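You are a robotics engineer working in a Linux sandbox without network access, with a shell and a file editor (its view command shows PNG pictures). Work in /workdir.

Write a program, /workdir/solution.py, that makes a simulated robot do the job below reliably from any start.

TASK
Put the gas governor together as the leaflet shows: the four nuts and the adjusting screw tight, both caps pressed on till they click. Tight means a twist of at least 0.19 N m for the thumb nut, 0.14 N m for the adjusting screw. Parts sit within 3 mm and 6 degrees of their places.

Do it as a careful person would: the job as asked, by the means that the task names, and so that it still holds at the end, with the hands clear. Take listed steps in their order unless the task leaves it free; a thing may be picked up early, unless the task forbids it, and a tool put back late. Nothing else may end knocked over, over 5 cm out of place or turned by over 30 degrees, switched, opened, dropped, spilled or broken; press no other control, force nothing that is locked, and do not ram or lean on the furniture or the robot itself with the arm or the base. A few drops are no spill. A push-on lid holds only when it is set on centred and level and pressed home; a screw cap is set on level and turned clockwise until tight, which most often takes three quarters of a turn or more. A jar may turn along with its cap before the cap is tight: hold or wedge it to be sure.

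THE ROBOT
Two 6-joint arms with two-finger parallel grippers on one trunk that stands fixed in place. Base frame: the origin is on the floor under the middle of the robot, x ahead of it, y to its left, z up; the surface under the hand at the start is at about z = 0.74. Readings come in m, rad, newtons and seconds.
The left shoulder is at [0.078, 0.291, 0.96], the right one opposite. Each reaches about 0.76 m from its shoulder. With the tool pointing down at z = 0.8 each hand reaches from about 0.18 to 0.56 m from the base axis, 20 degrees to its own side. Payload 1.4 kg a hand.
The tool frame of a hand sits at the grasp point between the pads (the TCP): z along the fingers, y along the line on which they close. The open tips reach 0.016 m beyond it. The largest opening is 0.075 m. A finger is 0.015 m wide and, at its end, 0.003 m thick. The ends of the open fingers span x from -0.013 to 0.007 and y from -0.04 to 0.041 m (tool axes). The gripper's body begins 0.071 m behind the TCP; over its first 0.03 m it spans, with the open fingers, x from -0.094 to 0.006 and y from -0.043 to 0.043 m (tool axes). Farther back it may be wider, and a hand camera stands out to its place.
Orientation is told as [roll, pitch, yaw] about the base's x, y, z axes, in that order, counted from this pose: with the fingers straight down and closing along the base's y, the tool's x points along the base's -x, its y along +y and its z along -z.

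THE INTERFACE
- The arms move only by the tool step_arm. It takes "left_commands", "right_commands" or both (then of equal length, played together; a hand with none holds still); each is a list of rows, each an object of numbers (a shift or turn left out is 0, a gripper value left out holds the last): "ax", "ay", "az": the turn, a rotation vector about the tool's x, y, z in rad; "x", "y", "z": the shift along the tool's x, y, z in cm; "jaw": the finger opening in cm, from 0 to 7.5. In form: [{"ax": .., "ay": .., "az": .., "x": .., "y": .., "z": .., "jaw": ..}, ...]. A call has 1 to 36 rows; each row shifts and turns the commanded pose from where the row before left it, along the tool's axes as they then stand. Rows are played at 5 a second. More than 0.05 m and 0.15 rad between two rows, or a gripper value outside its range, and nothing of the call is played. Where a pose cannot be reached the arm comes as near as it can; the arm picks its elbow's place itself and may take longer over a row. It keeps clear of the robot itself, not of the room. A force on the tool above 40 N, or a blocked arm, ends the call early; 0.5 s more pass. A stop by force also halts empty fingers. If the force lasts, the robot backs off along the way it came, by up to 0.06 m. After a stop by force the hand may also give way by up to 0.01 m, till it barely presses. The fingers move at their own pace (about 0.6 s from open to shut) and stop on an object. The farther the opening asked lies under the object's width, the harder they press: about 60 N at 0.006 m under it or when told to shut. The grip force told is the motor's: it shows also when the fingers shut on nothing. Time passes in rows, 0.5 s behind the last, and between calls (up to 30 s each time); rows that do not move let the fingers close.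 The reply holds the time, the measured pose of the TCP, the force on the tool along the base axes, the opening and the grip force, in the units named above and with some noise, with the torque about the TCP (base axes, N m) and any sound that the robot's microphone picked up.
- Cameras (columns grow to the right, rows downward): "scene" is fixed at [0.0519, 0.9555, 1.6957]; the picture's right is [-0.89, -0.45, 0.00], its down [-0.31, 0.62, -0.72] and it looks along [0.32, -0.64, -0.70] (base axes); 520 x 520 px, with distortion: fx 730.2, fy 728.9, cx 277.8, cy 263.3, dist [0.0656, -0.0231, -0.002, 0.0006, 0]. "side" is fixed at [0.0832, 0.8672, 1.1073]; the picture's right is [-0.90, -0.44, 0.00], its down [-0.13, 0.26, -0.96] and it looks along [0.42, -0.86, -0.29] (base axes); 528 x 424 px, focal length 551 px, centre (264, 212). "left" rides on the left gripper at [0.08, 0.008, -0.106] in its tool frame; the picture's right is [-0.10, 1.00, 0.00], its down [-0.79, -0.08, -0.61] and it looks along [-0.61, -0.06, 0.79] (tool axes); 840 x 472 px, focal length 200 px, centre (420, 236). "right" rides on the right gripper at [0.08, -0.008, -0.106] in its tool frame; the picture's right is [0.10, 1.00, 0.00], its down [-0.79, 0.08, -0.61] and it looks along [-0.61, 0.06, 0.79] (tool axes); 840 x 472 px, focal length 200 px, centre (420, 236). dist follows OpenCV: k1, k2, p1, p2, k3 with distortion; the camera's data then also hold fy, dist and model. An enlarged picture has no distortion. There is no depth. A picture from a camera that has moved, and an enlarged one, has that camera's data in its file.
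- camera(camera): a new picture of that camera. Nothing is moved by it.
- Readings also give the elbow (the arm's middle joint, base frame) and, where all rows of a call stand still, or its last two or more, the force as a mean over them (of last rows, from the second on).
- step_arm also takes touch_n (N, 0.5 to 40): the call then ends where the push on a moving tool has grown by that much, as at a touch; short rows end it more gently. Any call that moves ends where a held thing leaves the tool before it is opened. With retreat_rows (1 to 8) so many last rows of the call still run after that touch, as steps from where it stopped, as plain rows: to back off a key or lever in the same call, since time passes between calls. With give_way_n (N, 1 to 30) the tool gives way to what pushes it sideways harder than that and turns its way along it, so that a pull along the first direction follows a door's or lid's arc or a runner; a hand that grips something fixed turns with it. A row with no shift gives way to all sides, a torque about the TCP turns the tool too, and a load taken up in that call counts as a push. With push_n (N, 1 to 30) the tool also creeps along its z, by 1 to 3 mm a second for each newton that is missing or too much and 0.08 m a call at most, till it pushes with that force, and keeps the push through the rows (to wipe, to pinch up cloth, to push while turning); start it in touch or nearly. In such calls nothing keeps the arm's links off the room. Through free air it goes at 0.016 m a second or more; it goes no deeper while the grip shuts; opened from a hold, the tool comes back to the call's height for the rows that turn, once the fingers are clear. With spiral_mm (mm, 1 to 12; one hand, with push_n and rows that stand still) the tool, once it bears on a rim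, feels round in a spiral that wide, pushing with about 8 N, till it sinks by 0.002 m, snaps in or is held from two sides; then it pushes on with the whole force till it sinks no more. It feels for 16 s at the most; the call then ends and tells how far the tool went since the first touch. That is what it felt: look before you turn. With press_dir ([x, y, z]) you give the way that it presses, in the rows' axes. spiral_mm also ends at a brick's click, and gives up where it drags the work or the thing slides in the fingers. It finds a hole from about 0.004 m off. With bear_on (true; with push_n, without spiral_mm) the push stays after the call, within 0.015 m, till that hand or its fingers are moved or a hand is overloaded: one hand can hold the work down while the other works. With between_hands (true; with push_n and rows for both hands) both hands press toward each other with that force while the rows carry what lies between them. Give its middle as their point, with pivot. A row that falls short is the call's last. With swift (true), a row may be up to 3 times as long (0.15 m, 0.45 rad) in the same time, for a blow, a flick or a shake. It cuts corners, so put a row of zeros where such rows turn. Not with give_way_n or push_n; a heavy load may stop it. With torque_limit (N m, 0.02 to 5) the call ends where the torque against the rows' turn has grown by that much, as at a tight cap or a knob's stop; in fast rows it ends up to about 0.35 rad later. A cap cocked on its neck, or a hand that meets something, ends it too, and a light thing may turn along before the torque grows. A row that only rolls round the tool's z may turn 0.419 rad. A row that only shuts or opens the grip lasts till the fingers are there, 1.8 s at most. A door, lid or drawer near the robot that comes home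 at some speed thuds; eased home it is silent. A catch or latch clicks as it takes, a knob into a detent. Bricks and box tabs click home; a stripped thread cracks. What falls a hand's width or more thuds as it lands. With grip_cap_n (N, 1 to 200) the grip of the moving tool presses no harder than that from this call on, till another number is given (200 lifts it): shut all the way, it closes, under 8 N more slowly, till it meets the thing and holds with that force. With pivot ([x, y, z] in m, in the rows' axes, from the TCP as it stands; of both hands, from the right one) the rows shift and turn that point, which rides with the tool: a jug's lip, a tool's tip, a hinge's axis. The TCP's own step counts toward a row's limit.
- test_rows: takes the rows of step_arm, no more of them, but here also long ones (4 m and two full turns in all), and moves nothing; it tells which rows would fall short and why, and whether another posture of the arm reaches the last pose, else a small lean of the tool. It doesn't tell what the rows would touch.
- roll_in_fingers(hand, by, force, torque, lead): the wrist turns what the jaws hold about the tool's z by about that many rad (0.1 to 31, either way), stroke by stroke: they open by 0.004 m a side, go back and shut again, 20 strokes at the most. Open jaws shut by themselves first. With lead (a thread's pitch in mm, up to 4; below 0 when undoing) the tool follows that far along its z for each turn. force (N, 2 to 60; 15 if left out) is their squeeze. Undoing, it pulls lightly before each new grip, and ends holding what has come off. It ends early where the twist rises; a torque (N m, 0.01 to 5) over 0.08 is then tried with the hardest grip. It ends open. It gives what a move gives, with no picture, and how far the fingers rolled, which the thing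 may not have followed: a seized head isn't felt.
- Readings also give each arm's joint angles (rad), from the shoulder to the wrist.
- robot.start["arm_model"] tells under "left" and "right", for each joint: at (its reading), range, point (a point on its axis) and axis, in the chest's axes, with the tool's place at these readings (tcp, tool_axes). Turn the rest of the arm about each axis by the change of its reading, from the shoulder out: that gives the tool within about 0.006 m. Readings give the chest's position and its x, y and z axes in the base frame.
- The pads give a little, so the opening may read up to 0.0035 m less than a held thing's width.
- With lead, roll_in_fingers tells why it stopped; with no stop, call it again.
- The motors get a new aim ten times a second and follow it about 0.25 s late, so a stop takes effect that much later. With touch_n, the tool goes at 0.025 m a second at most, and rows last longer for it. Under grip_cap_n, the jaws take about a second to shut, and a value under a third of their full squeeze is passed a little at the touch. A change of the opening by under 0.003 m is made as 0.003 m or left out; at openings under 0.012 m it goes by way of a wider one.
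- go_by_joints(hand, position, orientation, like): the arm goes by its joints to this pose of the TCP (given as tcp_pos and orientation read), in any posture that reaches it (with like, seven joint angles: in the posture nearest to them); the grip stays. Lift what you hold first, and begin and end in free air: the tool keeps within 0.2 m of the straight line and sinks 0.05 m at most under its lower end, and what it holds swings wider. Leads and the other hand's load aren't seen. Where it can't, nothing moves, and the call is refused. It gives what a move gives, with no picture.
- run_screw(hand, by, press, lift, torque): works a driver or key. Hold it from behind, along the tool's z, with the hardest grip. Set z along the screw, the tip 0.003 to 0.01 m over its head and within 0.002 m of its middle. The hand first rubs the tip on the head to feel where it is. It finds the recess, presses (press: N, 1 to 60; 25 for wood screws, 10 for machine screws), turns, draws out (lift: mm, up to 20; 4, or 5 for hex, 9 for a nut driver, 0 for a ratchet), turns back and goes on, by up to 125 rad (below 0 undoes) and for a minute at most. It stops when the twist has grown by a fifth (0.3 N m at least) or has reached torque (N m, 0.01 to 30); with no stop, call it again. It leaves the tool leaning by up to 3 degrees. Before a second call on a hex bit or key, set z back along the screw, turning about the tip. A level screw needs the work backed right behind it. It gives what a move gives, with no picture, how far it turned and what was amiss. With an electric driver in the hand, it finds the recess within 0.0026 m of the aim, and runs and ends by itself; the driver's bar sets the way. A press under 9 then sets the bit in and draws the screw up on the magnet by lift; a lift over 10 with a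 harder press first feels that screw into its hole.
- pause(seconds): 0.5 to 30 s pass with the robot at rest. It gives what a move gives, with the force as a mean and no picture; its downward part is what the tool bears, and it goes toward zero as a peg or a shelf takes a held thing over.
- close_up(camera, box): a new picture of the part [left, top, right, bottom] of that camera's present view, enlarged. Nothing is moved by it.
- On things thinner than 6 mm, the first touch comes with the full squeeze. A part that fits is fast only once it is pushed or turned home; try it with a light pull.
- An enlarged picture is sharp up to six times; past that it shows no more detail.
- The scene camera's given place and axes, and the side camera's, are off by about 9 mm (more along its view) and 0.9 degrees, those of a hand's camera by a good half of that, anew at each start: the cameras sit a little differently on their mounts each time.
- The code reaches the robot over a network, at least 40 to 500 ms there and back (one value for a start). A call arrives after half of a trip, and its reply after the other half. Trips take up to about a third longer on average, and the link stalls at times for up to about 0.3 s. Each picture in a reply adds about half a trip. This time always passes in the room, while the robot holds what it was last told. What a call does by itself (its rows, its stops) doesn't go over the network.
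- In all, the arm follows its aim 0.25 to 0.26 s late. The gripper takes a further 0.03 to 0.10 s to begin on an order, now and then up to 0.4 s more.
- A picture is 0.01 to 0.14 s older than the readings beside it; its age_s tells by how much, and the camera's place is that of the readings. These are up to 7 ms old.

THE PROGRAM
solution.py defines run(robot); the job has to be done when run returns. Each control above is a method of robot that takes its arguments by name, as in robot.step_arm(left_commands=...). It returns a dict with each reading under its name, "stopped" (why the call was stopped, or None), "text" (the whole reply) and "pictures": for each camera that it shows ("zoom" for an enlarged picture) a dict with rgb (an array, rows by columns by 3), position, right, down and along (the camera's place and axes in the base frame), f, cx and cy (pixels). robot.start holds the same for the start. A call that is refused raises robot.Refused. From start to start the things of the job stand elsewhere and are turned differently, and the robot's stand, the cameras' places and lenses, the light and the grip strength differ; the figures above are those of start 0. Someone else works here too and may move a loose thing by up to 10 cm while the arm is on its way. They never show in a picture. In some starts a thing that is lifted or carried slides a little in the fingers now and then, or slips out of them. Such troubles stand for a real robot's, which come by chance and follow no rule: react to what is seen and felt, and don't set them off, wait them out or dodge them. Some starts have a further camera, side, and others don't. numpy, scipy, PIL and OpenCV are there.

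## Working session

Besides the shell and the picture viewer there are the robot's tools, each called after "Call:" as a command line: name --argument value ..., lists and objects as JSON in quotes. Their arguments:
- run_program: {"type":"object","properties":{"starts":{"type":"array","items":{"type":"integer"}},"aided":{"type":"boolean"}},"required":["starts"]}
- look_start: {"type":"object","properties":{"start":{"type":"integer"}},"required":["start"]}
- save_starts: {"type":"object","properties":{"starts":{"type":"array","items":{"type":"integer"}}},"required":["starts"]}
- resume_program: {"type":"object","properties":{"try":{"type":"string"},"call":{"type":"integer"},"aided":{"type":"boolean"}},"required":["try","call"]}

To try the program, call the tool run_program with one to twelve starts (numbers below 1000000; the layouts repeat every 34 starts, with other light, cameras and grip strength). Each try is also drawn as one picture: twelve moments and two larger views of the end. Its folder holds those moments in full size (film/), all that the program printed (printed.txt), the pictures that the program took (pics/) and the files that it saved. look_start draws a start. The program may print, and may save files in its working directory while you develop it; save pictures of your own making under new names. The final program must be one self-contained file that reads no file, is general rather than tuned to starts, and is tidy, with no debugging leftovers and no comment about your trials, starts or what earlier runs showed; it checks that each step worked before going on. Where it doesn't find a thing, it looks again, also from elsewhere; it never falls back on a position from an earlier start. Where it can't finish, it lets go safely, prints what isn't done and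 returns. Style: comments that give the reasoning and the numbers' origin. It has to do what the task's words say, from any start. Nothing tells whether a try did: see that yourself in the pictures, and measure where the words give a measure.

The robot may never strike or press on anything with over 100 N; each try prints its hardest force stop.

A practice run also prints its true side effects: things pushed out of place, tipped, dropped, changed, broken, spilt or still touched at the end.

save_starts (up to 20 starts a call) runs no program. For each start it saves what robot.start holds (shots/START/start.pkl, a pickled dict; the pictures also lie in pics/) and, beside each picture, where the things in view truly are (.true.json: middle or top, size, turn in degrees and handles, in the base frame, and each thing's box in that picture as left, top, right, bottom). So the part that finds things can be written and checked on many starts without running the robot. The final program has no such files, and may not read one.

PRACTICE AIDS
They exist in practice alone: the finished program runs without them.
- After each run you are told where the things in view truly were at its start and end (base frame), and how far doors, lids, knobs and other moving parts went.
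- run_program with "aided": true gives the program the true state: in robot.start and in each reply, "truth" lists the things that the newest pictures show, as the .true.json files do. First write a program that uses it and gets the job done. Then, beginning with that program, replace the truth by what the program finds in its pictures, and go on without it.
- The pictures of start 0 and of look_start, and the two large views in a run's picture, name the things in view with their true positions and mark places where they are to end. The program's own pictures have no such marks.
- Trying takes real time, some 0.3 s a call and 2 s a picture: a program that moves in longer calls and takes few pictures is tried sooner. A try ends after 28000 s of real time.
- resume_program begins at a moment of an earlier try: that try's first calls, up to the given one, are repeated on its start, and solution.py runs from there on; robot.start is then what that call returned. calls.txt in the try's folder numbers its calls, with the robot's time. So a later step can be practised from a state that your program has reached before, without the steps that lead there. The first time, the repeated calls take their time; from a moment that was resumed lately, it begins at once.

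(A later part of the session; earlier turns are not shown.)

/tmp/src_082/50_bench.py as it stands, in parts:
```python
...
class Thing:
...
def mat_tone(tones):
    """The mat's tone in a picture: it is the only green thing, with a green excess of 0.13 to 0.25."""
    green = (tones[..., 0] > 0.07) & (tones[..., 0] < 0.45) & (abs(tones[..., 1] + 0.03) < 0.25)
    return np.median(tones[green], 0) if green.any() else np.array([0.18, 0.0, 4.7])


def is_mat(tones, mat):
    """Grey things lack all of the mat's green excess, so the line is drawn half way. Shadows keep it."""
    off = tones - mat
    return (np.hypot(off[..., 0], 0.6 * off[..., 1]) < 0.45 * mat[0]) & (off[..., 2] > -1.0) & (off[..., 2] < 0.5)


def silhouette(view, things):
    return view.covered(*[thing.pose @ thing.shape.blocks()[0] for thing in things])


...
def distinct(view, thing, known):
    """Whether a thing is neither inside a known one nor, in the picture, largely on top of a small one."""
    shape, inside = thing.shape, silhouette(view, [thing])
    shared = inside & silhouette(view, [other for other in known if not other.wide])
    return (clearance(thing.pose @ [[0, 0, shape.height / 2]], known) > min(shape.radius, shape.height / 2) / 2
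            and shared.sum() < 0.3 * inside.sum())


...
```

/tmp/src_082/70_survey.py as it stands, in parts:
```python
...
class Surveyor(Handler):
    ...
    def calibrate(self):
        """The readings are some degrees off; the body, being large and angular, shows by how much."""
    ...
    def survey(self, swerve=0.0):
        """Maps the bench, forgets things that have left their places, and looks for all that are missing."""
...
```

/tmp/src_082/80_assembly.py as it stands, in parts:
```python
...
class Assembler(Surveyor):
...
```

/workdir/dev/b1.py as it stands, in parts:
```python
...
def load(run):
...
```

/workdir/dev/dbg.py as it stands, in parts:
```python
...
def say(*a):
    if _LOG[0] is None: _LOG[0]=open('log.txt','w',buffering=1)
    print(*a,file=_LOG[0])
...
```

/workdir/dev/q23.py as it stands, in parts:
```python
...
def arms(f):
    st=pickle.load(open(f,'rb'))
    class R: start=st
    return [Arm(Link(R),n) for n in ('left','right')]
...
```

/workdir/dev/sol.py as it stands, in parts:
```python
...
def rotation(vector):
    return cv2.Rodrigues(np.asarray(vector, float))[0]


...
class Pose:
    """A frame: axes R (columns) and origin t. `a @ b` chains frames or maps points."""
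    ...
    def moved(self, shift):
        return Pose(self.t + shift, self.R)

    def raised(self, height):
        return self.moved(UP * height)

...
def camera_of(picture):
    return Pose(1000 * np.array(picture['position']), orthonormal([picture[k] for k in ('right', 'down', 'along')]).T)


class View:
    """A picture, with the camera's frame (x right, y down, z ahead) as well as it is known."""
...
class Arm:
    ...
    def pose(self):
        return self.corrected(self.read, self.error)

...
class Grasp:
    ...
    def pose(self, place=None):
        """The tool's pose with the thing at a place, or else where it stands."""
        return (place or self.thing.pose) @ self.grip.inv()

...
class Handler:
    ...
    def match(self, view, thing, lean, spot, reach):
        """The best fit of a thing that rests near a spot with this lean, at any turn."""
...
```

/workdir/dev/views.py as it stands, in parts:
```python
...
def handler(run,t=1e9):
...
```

View /tmp/m1.png

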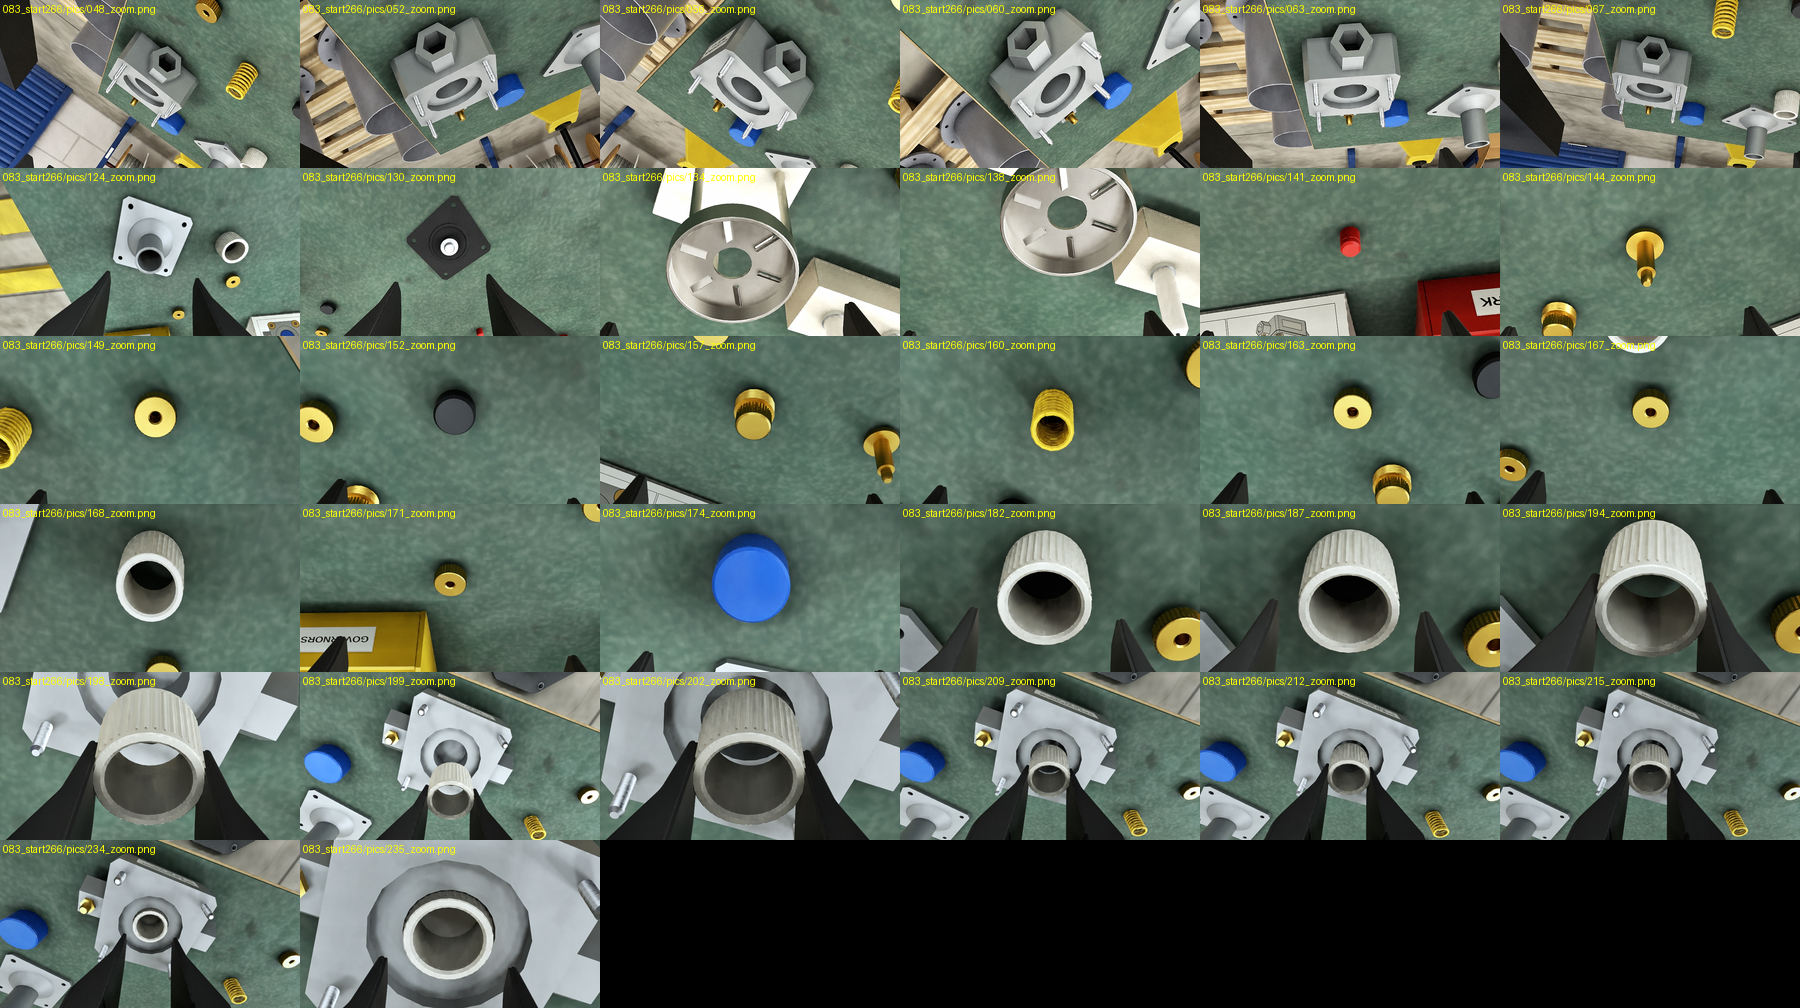

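```bash
cd /workdir; grep -n "NEXT_DOOR =" -B2 src/*.py; grep -n "^def distinct" -A22 src/50_bench.py; grep -n "^def stands_out" -A16 src/50_bench.py; cat > dev/q43.py <<'EOF'
from views import *
H=handler('074_start198',0); arm=H.arms[0]
names=['spring button','thumb nut','test point cap','adjusting screw','dust cap','filter ring','spring','valve spindle']
for t in H.bench.things:
    if t.name in names: t.pose=None
for f,spot in (('134',(554,560)),('138',(603,557)),('152',(485,-46))):
    g=f'/workdir/runs/083_start266/pics/{f}_zoom.png'; p=json.load(open(g[:-3]+'json')); p['rgb']=np.array(Image.open(g).convert('RGB'))
    view=View(p,camera_of(p),[])
    out=[]
    for n in names:
        t=[t for t in H.bench.things if t.name==n][0]
        fit=H.match(view,t,0.0,np.array([*spot,740.]),20); d=distinct(view,Thing(n,fit.pose),[])
        out.append((n,round(fit.support,2),round(float(d),2),fit.shown,fit.pose.t.round().tolist()))
    print(f,sorted(out,key=lambda o:-o[1]*o[2])[:2])
EOF
cd dev; time timeout 100 python3 q43.py
```

```text
src/70_survey.py-10-SIGHTS = [(210, 0, 1040, 0), (290, 0.35, 1000, 0.8), (290, -0.3, 990, -0.8), (230, -0.7, 1000, 0.8),
src/70_survey.py-11-          (300, -0.7, 1010, -0.8), (280, -0.4, 980, 0), (330, 0.1, 1020, 0.3)]
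src/70_survey.py:12:NEXT_DOOR = 570  # things that are farther to the side than this most likely belong to the next workplace
102:def distinct(view, thing, known):
103-    """Whether a thing is neither inside a known one nor, in the picture, largely on top of a small one."""
104-    shape, inside = thing.shape, silhouette(view, [thing])
105-    shared = inside & silhouette(view, [other for other in known if not other.wide])
106-    return (clearance(thing.pose @ [[0, 0, shape.height / 2]], known) > min(shape.radius, shape.height / 2) / 2
107-            and shared.sum() < 0.3 * inside.sum())
108-
109-
110-class Plan:
111-    """The bench from above. Seen from several sides, only a thing's own footprint never shows mat."""
112-
113-    CELL = 2.0
114-    POINTS = np.moveaxis(np.mgrid[41:900:CELL, -759:760:CELL, TABLE:TABLE + 1], 0, -1)[:, :, 0]
115-
116-    def __init__(self, views):
117-        seen, bare = np.zeros((2, *self.POINTS.shape[:2]))
118-        for view in views:
119-            pixels = view.project(self.POINTS).astype(np.float32)
120-            hand = view.covered(*[pose @ block for solid, pose in view.blockers for block in solid.blocks()])
121-            hand = cv2.dilate(hand.astype(np.uint8), np.ones((7, 7), np.uint8))
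122-            offset = self.POINTS - view.camera.t
123-            steep = -offset[..., 2] / np.linalg.norm(offset, axis=2)
124-            shown = (view.within(pixels, 1) & (offset @ view.camera.R[:, 2] > 50) & (steep > 0.45)
94:def stands_out(view, thing, known):
95-    """Whether little mat shows inside a thing's outline, and mostly mat or known things from 5 to 9 mm round it."""
96-    inside, tones = silhouette(view, [thing]), view.tones
97-    distance = cv2.distanceTransform((~inside).astype(np.uint8), cv2.DIST_L2, 3) / view.scale(thing.pose.t)
98-    band, mat = (abs(distance - 7) < 2) & ~silhouette(view, known), is_mat(tones, mat_tone(tones))
99-    return mat[inside].sum() < 0.3 * inside.sum() and mat[band].sum() >= 0.56 * band.sum()
100-
101-
102-def distinct(view, thing, known):
103-    """Whether a thing is neither inside a known one nor, in the picture, largely on top of a small one."""
104-    shape, inside = thing.shape, silhouette(view, [thing])
105-    shared = inside & silhouette(view, [other for other in known if not other.wide])
106-    return (clearance(thing.pose @ [[0, 0, shape.height / 2]], known) > min(shape.radius, shape.height / 2) / 2
107-            and shared.sum() < 0.3 * inside.sum())
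108-
109-
110-class Plan:
134 [('spring button', 0.31, 1.0, 133, [560.0, 550.0, 748.0]), ('test point cap', 0.25, 1.0, 85, [570.0, 551.0, 739.0])]
138 [('adjusting screw', 0.19, 1.0, 177, [599.0, 555.0, 740.0]), ('spring button', 0.18, 1.0, 127, [609.0, 567.0, 738.0])]
152 [('spring button', 0.66, 1.0, 133, [479.0, -46.0, 739.0]), ('thumb nut', 0.34, 1.0, 156, [480.0, -47.0, 741.0])]
real	0m1.769s
user	0m1.838s
sys	0m0.087s
```

```bash
cd /workdir; cat > dev/q43.py <<'EOF'
from views import *
H=handler('074_start198',0)
for t in H.bench.things:
    if not t.wide: t.pose=None
t=[t for t in H.bench.things if t.name=='spring button'][0]
for f,spot in (('134',(554,560)),('138',(603,557))):
    g=f'/workdir/runs/083_start266/pics/{f}_zoom.png'; p=json.load(open(g[:-3]+'json')); p['rgb']=np.array(Image.open(g).convert('RGB'))
    out=[]
    for dz in (-12,-6,0,6,12):
      for rx,ry in ((0,0),(.06,0),(-.06,0),(0,.06),(0,-.06)):
        c=camera_of(p); s=np.array([*spot,748.]); c=(Pose(s,rotation([rx,ry,0]))@c.moved(-s)).raised(dz)
        view=View(p,c,[]); fit=H.match(view,t,0.0,np.array([*spot,740.]),20)
        ins=silhouette(view,[Thing(t.name,fit.pose)]); m=is_mat(view.tones,mat_tone(view.tones))
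        out.append((round(fit.support,2),dz,rx,ry,fit.pose.t.round().tolist(),round(float(m[ins].mean()),2)))
    print(f,sorted(out)[-4:])
EOF
cd dev; timeout 100 python3 q43.py; cd ..; cat > dev/stop5.py <<'EOF'
def run(robot):
    H=Assembler(robot)
    try: H.calibrate(); H.survey(0)
    except Exception as e: say('FAILED',repr(e))
EOF
sed -n 30,54p src/70_survey.py; grep -n "def calibrate(self)" -A24 src/70_survey.py; grep -n "def ready" -A8 src/80_assembly.py; grep -n "def missing" -A5 src/50_bench.py;  grep -n "def chart" -A22 src/50_bench.py; python3 dev/build.py dev/dbg.py dev/stop5.py
```

```text
134 [(0.4, -12, 0, 0, [555.0, 547.0, 742.0], 0.65), (0.45, 0, 0, 0.06, [559.0, 549.0, 749.0], 0.67), (0.47, -6, 0, 0.06, [558.0, 549.0, 744.0], 0.67), (0.48, -12, 0, 0.06, [558.0, 549.0, 739.0], 0.66)]
138 [(0.2, 6, 0, -0.06, [614.0, 569.0, 740.0], 0.0), (0.2, 12, 0, -0.06, [602.0, 563.0, 739.0], 0.0), (0.2, 12, 0.06, 0, [619.0, 573.0, 740.0], 0.0), (0.21, -12, 0, 0.06, [600.0, 562.0, 737.0], 0.0)]


class Surveyor(Handler):
    def scan(self, swerve=0.0):
        """Takes each arm through the survey poses, and yields its views."""
        for arm in sorted(self.arms, key=lambda arm: arm is not self.active):
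            for distance, height, tilt, bearings in SCAN:
                for bearing in arm.side * (np.array(bearings) + swerve):
                    place = arm.base + distance * np.array([math.cos(bearing), math.sin(bearing)])
                    self.travel(arm, Pose([*place, height], pointing_down(bearing, tilt)), 75)
                    yield arm.look()

    def overviews(self):
        """The fixed camera sees the whole bench unless an arm is in its way; then the hands look round."""
        for swerve in (0, 0.25):
            for arm in self.arms:
                self.park(arm)
            picture = self.link.robot.camera(camera='scene')['pictures']['scene']
            yield View(picture, camera_of(picture))
            yield from self.scan(swerve)

    def spot_body(self, view):
        """Tries the body's outline all over the bench, in tiles small enough to keep its perspective."""
        half = 0.1 * (view.camera.t[2] - TABLE) + 15
        spots = np.mgrid[190 + half:740:2 * half, half - 600:600:2 * half].reshape(2, -1).T
99:    def calibrate(self):
100-        """The readings are some degrees off; the body, being large and angular, shows by how much."""
101-        body = self.bench.body
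102-        for arm in self.arms:
103-            self.park(arm)
104-            arm.calibrate_mount()
105-        for view in self.overviews():
106-            fit = self.spot_body(view)
107-            log('spot', 'body', fit, fit.pose and fit.pose.t)  #DBG
108-            # Other things on the bench match up to a third of the body's outline.
109-            for _ in range(2 if fit.support > 0.38 else 0):
110-                body.pose = standing(fit.pose.t, fit.pose.yaw)
111-                near, far = sorted(self.arms, key=lambda arm: arm.distance(body.pose.t))
112-                try:
113-                    scores = self.calibrate_arm(near, False) + self.calibrate_arm(far, True)
114-                except Lost:
115-                    picture = self.link.robot.camera(camera='scene')['pictures']['scene']
116-                    fit = self.spot_body(View(picture, camera_of(picture)))
117-                    continue
118-                say('quarters', scores)  #DBG
119-                body.pose = body.pose @ QUARTERS[scores.argmax()]
120-                return
121-        raise Trouble('the body was not found')
122-
123-    def face(self, spot, radius):
427:    def ready(self, step):
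428-        return bool(self.bench.body.pose and (step.placed or self.parts_for(step)))
429-
430-    def do(self, step):
431-        swings = self.workers(step)
432-        if step.placed:
433-            arm = max(swings, key=lambda arm: len(swings[arm]))
434-        else:
435-            part = min(self.parts_for(step), key=lambda part: min(arm.distance(part.pose.t) for arm in swings))
218:    def missing(self):
219-        return [thing for thing in self.things if not thing.pose]
220-
221-    def ceiling(self):
222-        """A height that clears all things by 16 mm."""
223-        return 16 + max((thing.pose.t[2] if thing.pose else TABLE) + thing.shape.height for thing in self.things)
183:    def chart(self, plan, radius):
184-        """Notes how far each cell is from the mat's bounds, and from the unknown things on it that are
185-        wider than a disc of this radius: leaflet, bins, strays."""
186-        known = plan.under(self.others(), 7)
187-        labels, _ = ndimage.label(plan.covered & ~plan.opened(plan.covered & ~known, 25))
188-        mat = ~plan.covered | known | np.isin(labels, np.setdiff1d(labels[known], 0))
189-
190-        def hull(cells):
191-            corners = cv2.convexHull(np.array(cells, np.int32)[:, ::-1].copy())
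192-            return cv2.fillConvexPoly(np.zeros(mat.shape, np.uint8), corners, 1) > 0
193-        # Between the bench's edge and the robot there is only air, and so there is for 80 mm past its ends.
194-        cells, aside = np.argwhere(mat), np.array([0, 80 / plan.CELL])
195-        bases = np.transpose(plan.cells(list(BASES.values())))
196-        self.free |= mat | hull(np.vstack([cells + aside, cells - aside, bases])) & ~hull(cells)
197-        blocked = plan.opened(~self.free, radius)
198-        self.on_mat, self.unblocked = plan.depth(mat), plan.depth(~blocked) - plan.depth(blocked)
199-
200-    def room(self, points):
201-        """The least room to the furniture. The bins are 120 mm high; the leaflet is higher but leans back."""
202-        return (self.unblocked[Plan.cells(points)] + 0.45 * np.maximum(points[:, 2] - TABLE - 130, 0)).min()
203-
204-    def vacated(self, plan):
205-        """Things at whose places the plan shows bare mat; far from the camera, it may be 10 mm off. For a
```

Call:
run_program --starts '[266]' --aided true

```text
start 266: the program ran to its end; ended at 196 s after 144 calls; force stops 0; side effects: none; picture: runs/084_start266/film.png
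truly, at the start (base frame, m): governor body middle [0.323, -0.248, 0.775], turned -93.0 degrees; filter ring middle [0.527, -0.283, 0.756], turned -54.0 degrees; valve spindle middle [0.56, 0.029, 0.762], turned 121.0 degrees; diaphragm middle [0.424, 0.214, 0.75], turned -67.0 degrees; spring middle [0.404, -0.08, 0.759], turned -123.0 degrees; spring button middle [0.479, -0.056, 0.747], turned -131.0 degrees; governor cover middle [0.509, -0.402, 0.775], turned 66.0 degrees; thumb nut middle [0.664, -0.366, 0.746], turned -97.0 degrees; thumb nut middle [0.538, -0.123, 0.746], turned -87.0 degrees; thumb nut middle [0.595, -0.268, 0.746], turned -40.0 degrees; thumb nut middle [0.33, -0.032, 0.746], turned -173.0 degrees; adjusting screw middle [0.582, -0.07, 0.752], turned 59.0 degrees; dust cap middle [0.389, -0.393, 0.753], turned -132.0 degrees; test point cap middle [0.643, 0.225, 0.749], turned -57.0 degrees; swirl disc middle [0.495, 0.52, 0.791], turned -90.0 degrees; swirl disc rest middle [0.495, 0.52, 0.745], turned -90.0 degrees
truly, at the end (base frame, m): governor body middle [0.323, -0.248, 0.775], turned -93.0 degrees; filter ring middle [0.527, -0.283, 0.756], turned -54.0 degrees; valve spindle middle [0.56, 0.029, 0.762], turned 121.0 degrees; diaphragm middle [0.424, 0.214, 0.75], turned -67.0 degrees; spring middle [0.404, -0.08, 0.759], turned -123.0 degrees; spring button middle [0.479, -0.056, 0.747], turned -131.0 degrees; governor cover middle [0.509, -0.402, 0.775], turned 66.0 degrees; thumb nut middle [0.664, -0.366, 0.746], turned -97.0 degrees; thumb nut middle [0.538, -0.123, 0.746], turned -87.0 degrees; thumb nut middle [0.595, -0.268, 0.746], turned -40.0 degrees; thumb nut middle [0.33, -0.032, 0.746], turned -173.0 degrees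; adjusting screw middle [0.582, -0.07, 0.752], turned 59.0 degrees; dust cap middle [0.389, -0.393, 0.753], turned -132.0 degrees; test point cap middle [0.643, 0.225, 0.749], turned -57.0 degrees; swirl disc middle [0.495, 0.52, 0.791], turned -90.0 degrees; swirl disc rest middle [0.495, 0.52, 0.745], turned -90.0 degrees
```

```bash
cd /workdir; cp /tmp/solution_082.py solution.py; grep "examine\|surveyed" runs/084_start266/log.txt | cut -c1-330
```

```text
#16 examine cover 0.80/412 [ 506.50 -404.40  740.07    0.61    0.45    0.80]
#17 examine diaphragm 0.78/351 [430.94 219.93 738.92   0.69   0.00   0.78]
#18 examine adjusting screw 0.18/177 [592.95 563.38 736.34   0.12   0.19   0.20]
#19 examine test point cap 0.77/85 [653.47 228.57 740.00   0.91   0.18   0.77]
#20 examine valve spindle 0.80/176 [570.94  31.45 739.09   0.73   0.41   0.80]
#21 examine thumb nut 0.66/156 [332.67 -26.99 740.48   0.47   0.37   0.66]
#22 examine spring button 0.83/133 [481.83 -53.20 738.43   0.43   0.38   0.83]
#23 examine adjusting screw 0.77/177 [587.66 -67.81 738.81   0.83   0.41   0.77]
#24 examine spring 0.63/136 [406.40 -77.83 740.30   0.27   0.43   0.63]
#25 examine thumb nut 0.71/156 [ 540.98 -121.40  739.01    0.28    0.09    0.71]
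#26 examine thumb nut 0.70/157 [ 597.12 -268.83  739.08    0.14    0.09    0.70]
#27 examine filter ring 0.84/168 [ 529.24 -283.82  738.58    0.27    0.22    0.84]
#28 examine thumb nut 0.70/157 [ 666.01 -369.70  740.13    0.31    0.09    0.70]
#29 examine dust cap 0.80/162 [ 388.65 -395.62  739.76    0.61    0.00    0.80]
```

```bash
cd /workdir && md5sum solution.py /tmp/solution_082.py && wc -l solution.py && grep -n "def examine" -A70 src/70_survey.py
```

```text
398c3cf04ee8caa554134d45c862d543  solution.py
398c3cf04ee8caa554134d45c862d543  /tmp/solution_082.py
2256 solution.py
155:    def examine(self, spot, things, radius):
156-        """Notes the pose of that one of these missing things, if any, which stands at a spot."""
157-        arm = self.face(spot, radius)
158-        if not arm:
159-            return
160-        view = arm.look(spot + 0.4 * radius * UP, 1.4 * radius + 15)
161-        found = [(thing, self.match(view, thing, lean, spot, 0.4 * radius + 10))
162-                 for thing in {thing.name: thing for thing in things}.values()
163-                 for lean in ([0.0] if thing.steady else thing.leans)]
164-        for thing, fit in found:
165-            fit.support *= thing.wide or distinct(view, Thing(thing.name, fit.pose), self.bench.others())
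166-        thing, fit = max(found, key=lambda item: item[1].merit)
167-        log('examine', thing.name, fit, np.r_[fit.pose.t, math.degrees(fit.pose.lean), ([0] + sorted([item[1].support for item in found]))[-2:]], view, [(thing.shape, fit.pose)])  #DBG
168-        if fit.support > (0.55 if abs(spot[1]) > NEXT_DOOR else 0.45) and fit.shown > 35:
169-            turn = quarter_scores(view, thing.shape, fit.pose).argmax() if thing is self.bench.body else 0
170-            thing.pose = thing.settled(fit.pose) @ QUARTERS[turn]
171-
172-    def survey(self, swerve=0.0):
173-        """Maps the bench, forgets things that have left their places, and looks for all that are missing."""
174-        plan = Plan(list(self.scan(swerve)))
175-        for thing in self.bench.vacated(plan):
176-            thing.pose = None
177-        self.bench.chart(plan, 55)  # for now only what is wider than any part counts as furniture
178-
179-        def rank(island):
180-            """Across the bench from the hand that is out; last what may be a bit of something else."""
181-            spot, rim = island
182-            return abs(spot[1]) > NEXT_DOOR, rim < 0.65, self.bench.room(spot[None]) < 25, -spot[1] * self.active.side
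183-        for wide, disc, least, radius in ((True, 90, 4000, 75), (False, 30, 50, 25)):
184-            for spot, rim in sorted(plan.islands(self.bench.others(), disc, least), key=rank):
185-                things = [thing for thing in self.bench.missing() if thing.wide == wide]
186-                # Patches that join on to other things wait for a second survey.
187-                if things and rim > (0.4 if swerve else 0.65) and min(arm.distance(spot) for arm in self.arms) < 730:
188-                    self.examine(spot, things, radius)
189-        for thing in self.bench.missing():
190-            thing.steady = False
191-        self.bench.chart(plan, 6)
```

```bash
cd /workdir && grep -n "def fetch" -A75 src/60_handling.py; grep -n "class Lost" -A12 src/*.py; cat dev/q43.py
```

```text
482:    def fetch(self, thing, takers):
483-        """Returns the one of `takers` that then holds the thing from straight above. A part that is
484-        stuck on the governor is first stood on the bench, where it comes to lie level."""
485-        for _ in range(7):
486-            arms = self.arms if thing.toppled else takers
487-            grasps = self.onward_grasps(thing, arms, self.bench.others(thing))
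488-            if thing.toppled:
489-                if self.carry(grasps, arms, True) or self.carry(grasps, arms, False):
490-                    continue
491-            elif grasps and thing.grounded:
492-                self.pick(grasps[0])
493-                return grasps[0].arm
494-            if not self.bring(thing, arms):
495-                break
496-        raise Trouble(f'the {thing.name} could not be brought within reach')
497-
498-    def empty_hands(self):
499-        for arm in self.arms:
500-            if arm.grasp:
501-                self.set_down(arm, self.free_place(arm.grasp, [arm], False) or arm.held.pose)
src/60_handling.py:5:class Lost(Trouble):
src/60_handling.py-6-    """A thing is not where it was thought to be. Its pose is dropped, so that it is looked for."""
src/60_handling.py-7-
src/60_handling.py-8-    def __init__(self, thing, how='is not where it was'):
src/60_handling.py-9-        super().__init__(f'the {thing.name} {how}')
src/60_handling.py-10-        thing.pose = None
src/60_handling.py-11-
src/60_handling.py-12-
src/60_handling.py-13-# For each part: its width where it is gripped, the height of the fingertips over its foot, and the
src/60_handling.py-14-# squeeze (N). The tips stay just above any shoulder, and high enough to clear the governor.
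src/60_handling.py-15-HOLDS = {
src/60_handling.py-16-    'body': (35.2, 22.0, 200), 'filter ring': (36.0, 19.0, 30), 'valve spindle': (8.0, 35.5, 40),
src/60_handling.py-17-    'diaphragm': (26.8, 5.0, 3), 'spring': (24.0, 22.0, 25), 'spring button': (26.0, 5.5, 25),
from views import *
H=handler('074_start198',0)
for t in H.bench.things:
    if not t.wide: t.pose=None
t=[t for t in H.bench.things if t.name=='spring button'][0]
for f,spot in (('134',(554,560)),('138',(603,557))):
    g=f'/workdir/runs/083_start266/pics/{f}_zoom.png'; p=json.load(open(g[:-3]+'json')); p['rgb']=np.array(Image.open(g).convert('RGB'))
    out=[]
    for dz in (-12,-6,0,6,12):
      for rx,ry in ((0,0),(.06,0),(-.06,0),(0,.06),(0,-.06)):
        c=camera_of(p); s=np.array([*spot,748.]); c=(Pose(s,rotation([rx,ry,0]))@c.moved(-s)).raised(dz)
        view=View(p,c,[]); fit=H.match(view,t,0.0,np.array([*spot,740.]),20)
        ins=silhouette(view,[Thing(t.name,fit.pose)]); m=is_mat(view.tones,mat_tone(view.tones))
        out.append((round(fit.support,2),dz,rx,ry,fit.pose.t.round().tolist(),round(float(m[ins].mean()),2)))
    print(f,sorted(out)[-4:])
```

```bash
cd /workdir && grep -n "def distinct" -A22 src/*.py; grep -n "def is_mat" -A14 src/*.py; grep -n "def mat_tone" -A12 src/*.py; grep -n "def silhouette" -A16 src/*.py; grep -n "except Lost" -B22 -A22 src/*.py; grep -n "NEXT_DOOR" src/*.py; cat dev/views.py; ls runs | tail -40 | tr '\n' ' '
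```

```text
src/50_bench.py:102:def distinct(view, thing, known):
src/50_bench.py-103-    """Whether a thing is neither inside a known one nor, in the picture, largely on top of a small one."""
src/50_bench.py-104-    shape, inside = thing.shape, silhouette(view, [thing])
src/50_bench.py-105-    shared = inside & silhouette(view, [other for other in known if not other.wide])
src/50_bench.py-106-    return (clearance(thing.pose @ [[0, 0, shape.height / 2]], known) > min(shape.radius, shape.height / 2) / 2
src/50_bench.py-107-            and shared.sum() < 0.3 * inside.sum())
src/50_bench.py-108-
src/50_bench.py-109-
src/50_bench.py-110-class Plan:
src/50_bench.py-111-    """The bench from above. Seen from several sides, only a thing's own footprint never shows mat."""
src/50_bench.py-112-
src/50_bench.py-113-    CELL = 2.0
src/50_bench.py-114-    POINTS = np.moveaxis(np.mgrid[41:900:CELL, -759:760:CELL, TABLE:TABLE + 1], 0, -1)[:, :, 0]
src/50_bench.py-115-
src/50_bench.py-116-    def __init__(self, views):
src/50_bench.py-117-        seen, bare = np.zeros((2, *self.POINTS.shape[:2]))
src/50_bench.py-118-        for view in views:
src/50_bench.py-119-            pixels = view.project(self.POINTS).astype(np.float32)
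src/50_bench.py-120-            hand = view.covered(*[pose @ block for solid, pose in view.blockers for block in solid.blocks()])
src/50_bench.py-121-            hand = cv2.dilate(hand.astype(np.uint8), np.ones((7, 7), np.uint8))
src/50_bench.py-122-            offset = self.POINTS - view.camera.t
src/50_bench.py-123-            steep = -offset[..., 2] / np.linalg.norm(offset, axis=2)
src/50_bench.py-124-            shown = (view.within(pixels, 1) & (offset @ view.camera.R[:, 2] > 50) & (steep > 0.45)
src/50_bench.py:84:def is_mat(tones, mat):
src/50_bench.py-85-    """Grey things lack all of the mat's green excess, so the line is drawn half way. Shadows keep it."""
src/50_bench.py-86-    off = tones - mat
src/50_bench.py-87-    return (np.hypot(off[..., 0], 0.6 * off[..., 1]) < 0.45 * mat[0]) & (off[..., 2] > -1.0) & (off[..., 2] < 0.5)
src/50_bench.py-88-
src/50_bench.py-89-
src/50_bench.py-90-def silhouette(view, things):
src/50_bench.py-91-    return view.covered(*[thing.pose @ thing.shape.blocks()[0] for thing in things])
src/50_bench.py-92-
src/50_bench.py-93-
src/50_bench.py-94-def stands_out(view, thing, known):
src/50_bench.py-95-    """Whether little mat shows inside a thing's outline, and mostly mat or known things from 5 to 9 mm round it."""
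src/50_bench.py-96-    inside, tones = silhouette(view, [thing]), view.tones
src/50_bench.py-97-    distance = cv2.distanceTransform((~inside).astype(np.uint8), cv2.DIST_L2, 3) / view.scale(thing.pose.t)
src/50_bench.py-98-    band, mat = (abs(distance - 7) < 2) & ~silhouette(view, known), is_mat(tones, mat_tone(tones))
src/50_bench.py:78:def mat_tone(tones):
src/50_bench.py-79-    """The mat's tone in a picture: it is the only green thing, with a green excess of 0.13 to 0.25."""
src/50_bench.py-80-    green = (tones[..., 0] > 0.07) & (tones[..., 0] < 0.45) & (abs(tones[..., 1] + 0.03) < 0.25)
src/50_bench.py-81-    return np.median(tones[green], 0) if green.any() else np.array([0.18, 0.0, 4.7])
src/50_bench.py-82-
src/50_bench.py-83-
src/50_bench.py-84-def is_mat(tones, mat):
src/50_bench.py-85-    """Grey things lack all of the mat's green excess, so the line is drawn half way. Shadows keep it."""
src/50_bench.py-86-    off = tones - mat
src/50_bench.py-87-    return (np.hypot(off[..., 0], 0.6 * off[..., 1]) < 0.45 * mat[0]) & (off[..., 2] > -1.0) & (off[..., 2] < 0.5)
src/50_bench.py-88-
src/50_bench.py-89-
src/50_bench.py-90-def silhouette(view, things):
src/50_bench.py:90:def silhouette(view, things):
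src/50_bench.py-91-    return view.covered(*[thing.pose @ thing.shape.blocks()[0] for thing in things])
src/50_bench.py-92-
src/50_bench.py-93-
src/50_bench.py-94-def stands_out(view, thing, known):
src/50_bench.py-95-    """Whether little mat shows inside a thing's outline, and mostly mat or known things from 5 to 9 mm round it."""
src/50_bench.py-96-    inside, tones = silhouette(view, [thing]), view.tones
src/50_bench.py-97-    distance = cv2.distanceTransform((~inside).astype(np.uint8), cv2.DIST_L2, 3) / view.scale(thing.pose.t)
src/50_bench.py-98-    band, mat = (abs(distance - 7) < 2) & ~silhouette(view, known), is_mat(tones, mat_tone(tones))
src/50_bench.py-99-    return mat[inside].sum() < 0.3 * inside.sum() and mat[band].sum() >= 0.56 * band.sum()
src/50_bench.py-100-
src/50_bench.py-101-
src/50_bench.py-102-def distinct(view, thing, known):
src/50_bench.py-103-    """Whether a thing is neither inside a known one nor, in the picture, largely on top of a small one."""
src/50_bench.py-104-    shape, inside = thing.shape, silhouette(view, [thing])
src/50_bench.py-105-    shared = inside & silhouette(view, [other for other in known if not other.wide])
src/50_bench.py-106-    return (clearance(thing.pose @ [[0, 0, shape.height / 2]], known) > min(shape.radius, shape.height / 2) / 2
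src/70_survey.py-92-                    continue
src/70_survey.py-93-                body.pose, sightings[sight] = pose, sighting
src/70_survey.py-94-                scores += quarter_scores(view, body.shape, fit.pose)
src/70_survey.py-95-        if len(sightings) < 5:
src/70_survey.py-96-            raise Lost(body)
src/70_survey.py-97-        return scores
src/70_survey.py-98-
src/70_survey.py-99-    def calibrate(self):
src/70_survey.py-100-        """The readings are some degrees off; the body, being large and angular, shows by how much."""
src/70_survey.py-101-        body = self.bench.body
src/70_survey.py-102-        for arm in self.arms:
src/70_survey.py-103-            self.park(arm)
src/70_survey.py-104-            arm.calibrate_mount()
src/70_survey.py-105-        for view in self.overviews():
src/70_survey.py-106-            fit = self.spot_body(view)
src/70_survey.py-107-            log('spot', 'body', fit, fit.pose and fit.pose.t)  #DBG
src/70_survey.py-108-            # Other things on the bench match up to a third of the body's outline.
src/70_survey.py-109-            for _ in range(2 if fit.support > 0.38 else 0):
src/70_survey.py-110-                body.pose = standing(fit.pose.t, fit.pose.yaw)
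src/70_survey.py-111-                near, far = sorted(self.arms, key=lambda arm: arm.distance(body.pose.t))
src/70_survey.py-112-                try:
src/70_survey.py-113-                    scores = self.calibrate_arm(near, False) + self.calibrate_arm(far, True)
src/70_survey.py:114:                except Lost:
src/70_survey.py-115-                    picture = self.link.robot.camera(camera='scene')['pictures']['scene']
src/70_survey.py-116-                    fit = self.spot_body(View(picture, camera_of(picture)))
src/70_survey.py-117-                    continue
src/70_survey.py-118-                say('quarters', scores)  #DBG
src/70_survey.py-119-                body.pose = body.pose @ QUARTERS[scores.argmax()]
src/70_survey.py-120-                return
src/70_survey.py-121-        raise Trouble('the body was not found')
src/70_survey.py-122-
src/70_survey.py-123-    def face(self, spot, radius):
src/70_survey.py-124-        """An arm whose camera has a near, steep and free view of a spot, if there is room for that."""
src/70_survey.py-125-        arm, rim = self.active, spot + circle(0.6 * radius)
src/70_survey.py-126-        beside = [thing for thing in self.bench.others() if clearance(spot[None] + 5 * UP, [thing]) > 0]
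src/70_survey.py-127-
src/70_survey.py-128-        def screened(eye):
src/70_survey.py-129-            return clearance(np.linspace(spot + 5 * UP, eye, 40), beside) < 0
src/70_survey.py-130-        if arm:
src/70_survey.py-131-            camera = arm.camera(arm.read, arm.error)
src/70_survey.py-132-            around = spot + [[x, y, z] for x in (-radius, radius) for y in (-radius, radius) for z in (0, radius)]
src/70_survey.py-133-            seen = camera.inv() @ around
src/70_survey.py-134-            # In the picture's upper half, as the fingers fill the lower one.
src/70_survey.py-135-            shown = np.all(abs(seen[:, :2]) < seen[:, 2:] * [1.3, 1.1]) and np.all(seen[:, 1] < -0.13 * seen[:, 2])
src/70_survey.py-136-            near = np.linalg.norm(spot[:2] - camera.t[:2]) < 190 and camera.t[2] < TABLE + 280
src/70_survey.py:12:NEXT_DOOR = 570  # things that are farther to the side than this most likely belong to the next workplace
src/70_survey.py:168:        if fit.support > (0.55 if abs(spot[1]) > NEXT_DOOR else 0.45) and fit.shown > 35:
src/70_survey.py:182:            return abs(spot[1]) > NEXT_DOOR, rim < 0.65, self.bench.room(spot[None]) < 25, -spot[1] * self.active.side
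"""rebuilds the views of logged examines"""
from sol import *
import glob,re,json,pickle,os
from PIL import Image
np.set_printoptions(precision=2,suppress=True,linewidth=170,floatmode='fixed')
class R: pass
def handler(run,t=1e9):
    r=R();r.start=pickle.load(open('/workdir/shots/0/start.pkl','rb'));H=Assembler(r)
    F=sorted(glob.glob(f'/workdir/runs/{run}/state/*.pkl'));f=([f for f in F if int(f[-8:-4])<=t] or F[:1])[-1];D=pickle.load(open(f,'rb'))
    for a,(tt,Rm,e,l) in zip(H.arms,D['arms']): a.mount0=a.mount;a.mount=Pose(tt,Rm);a.error=e
    H.bench.things=[Thing(n,p and Pose(*p)) for n,p in D['things']];b=H.bench.body=[t for t in H.bench.things if t.name=='body'][0]
    H.bench.on_mat,H.bench.unblocked=[m.astype(float) for m in D['maps']]
    for st in H.steps[:-len(D['steps'])]: b.shape=b.shape.plus(st.shape,(*st.at,st.seat))
    H.steps=H.steps[-len(D['steps']):]
    return H
def view_of(H,f,arm,opening=75):
    p=json.load(open(f[:-3]+'json'));p['rgb']=np.array(Image.open(f).convert('RGB'))
    read=camera_of(p)@arm.mount0.inv()
    return View(p,arm.camera(read,arm.error),[(Gripper(opening),arm.corrected(read,arm.error))])
_T={}
def thumbs(run):
    c=f'/tmp/th_{run}.pkl'
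    if not os.path.exists(c):
        F=sorted(glob.glob(f'/workdir/runs/{run}/pics/*_zoom.png'),key=lambda f:int(os.path.basename(f).split('_')[0]))
        pickle.dump((F,np.array([np.array(Image.open(f).convert('L').resize((24,14),Image.BOX)) for f in F],'f4')),open(c,'wb'))
    return pickle.load(open(c,'rb'))
def logged(run,n,H,pos):
    im=Image.open(f'/workdir/runs/{run}/dbg/%03d.jpg'%n);F,T=thumbs(run)
    f=F[abs(T-np.array(im.convert('L').resize((24,14),Image.BOX),'f4')).mean((1,2)).argmin()]
    r,g,b=np.array(im).astype(int).transpose(2,0,1);mag=np.argwhere((r>190)&(b>190)&(g<110))[:,::-1]
    c=(mag.min(0)+mag.max(0))/2 if len(mag) else np.array([420,236])
    return min((view_of(H,f,a) for a in H.arms),key=lambda v:np.linalg.norm(v.project(np.array(pos)+[0,0,8])-c))
def examines(run):
    t=0
    for l in open(f'/workdir/runs/{run}/log.txt'):
        if l.startswith(('STEP','TROUBLE')): t=float(l.split()[-1])
        m=re.match(r'#(\d+) examine ([a-z ]+) ([\d.]+)/(\d+) \[(.*)\]',l)
        if m: yield int(m[1]),m[2],float(m[3]),[float(x) for x in m[5].split()],t
078_start215 079_start215 080_start215 081_start13 081_start2 081_start21 081_start215 081_start220 081_start222 081_start24 081_start27 081_start29 081_start32 081_start5 081_start8 082_start238 082_start243 082_start247 082_start252 082_start253 082_start255 082_start256 082_start258 082_start260 082_start261 082_start269 082_start270 083_start239 083_start241 083_start242 083_start244 083_start245 083_start248 083_start250 083_start257 083_start263 083_start264 083_start266 083_start271 084_start266 
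```

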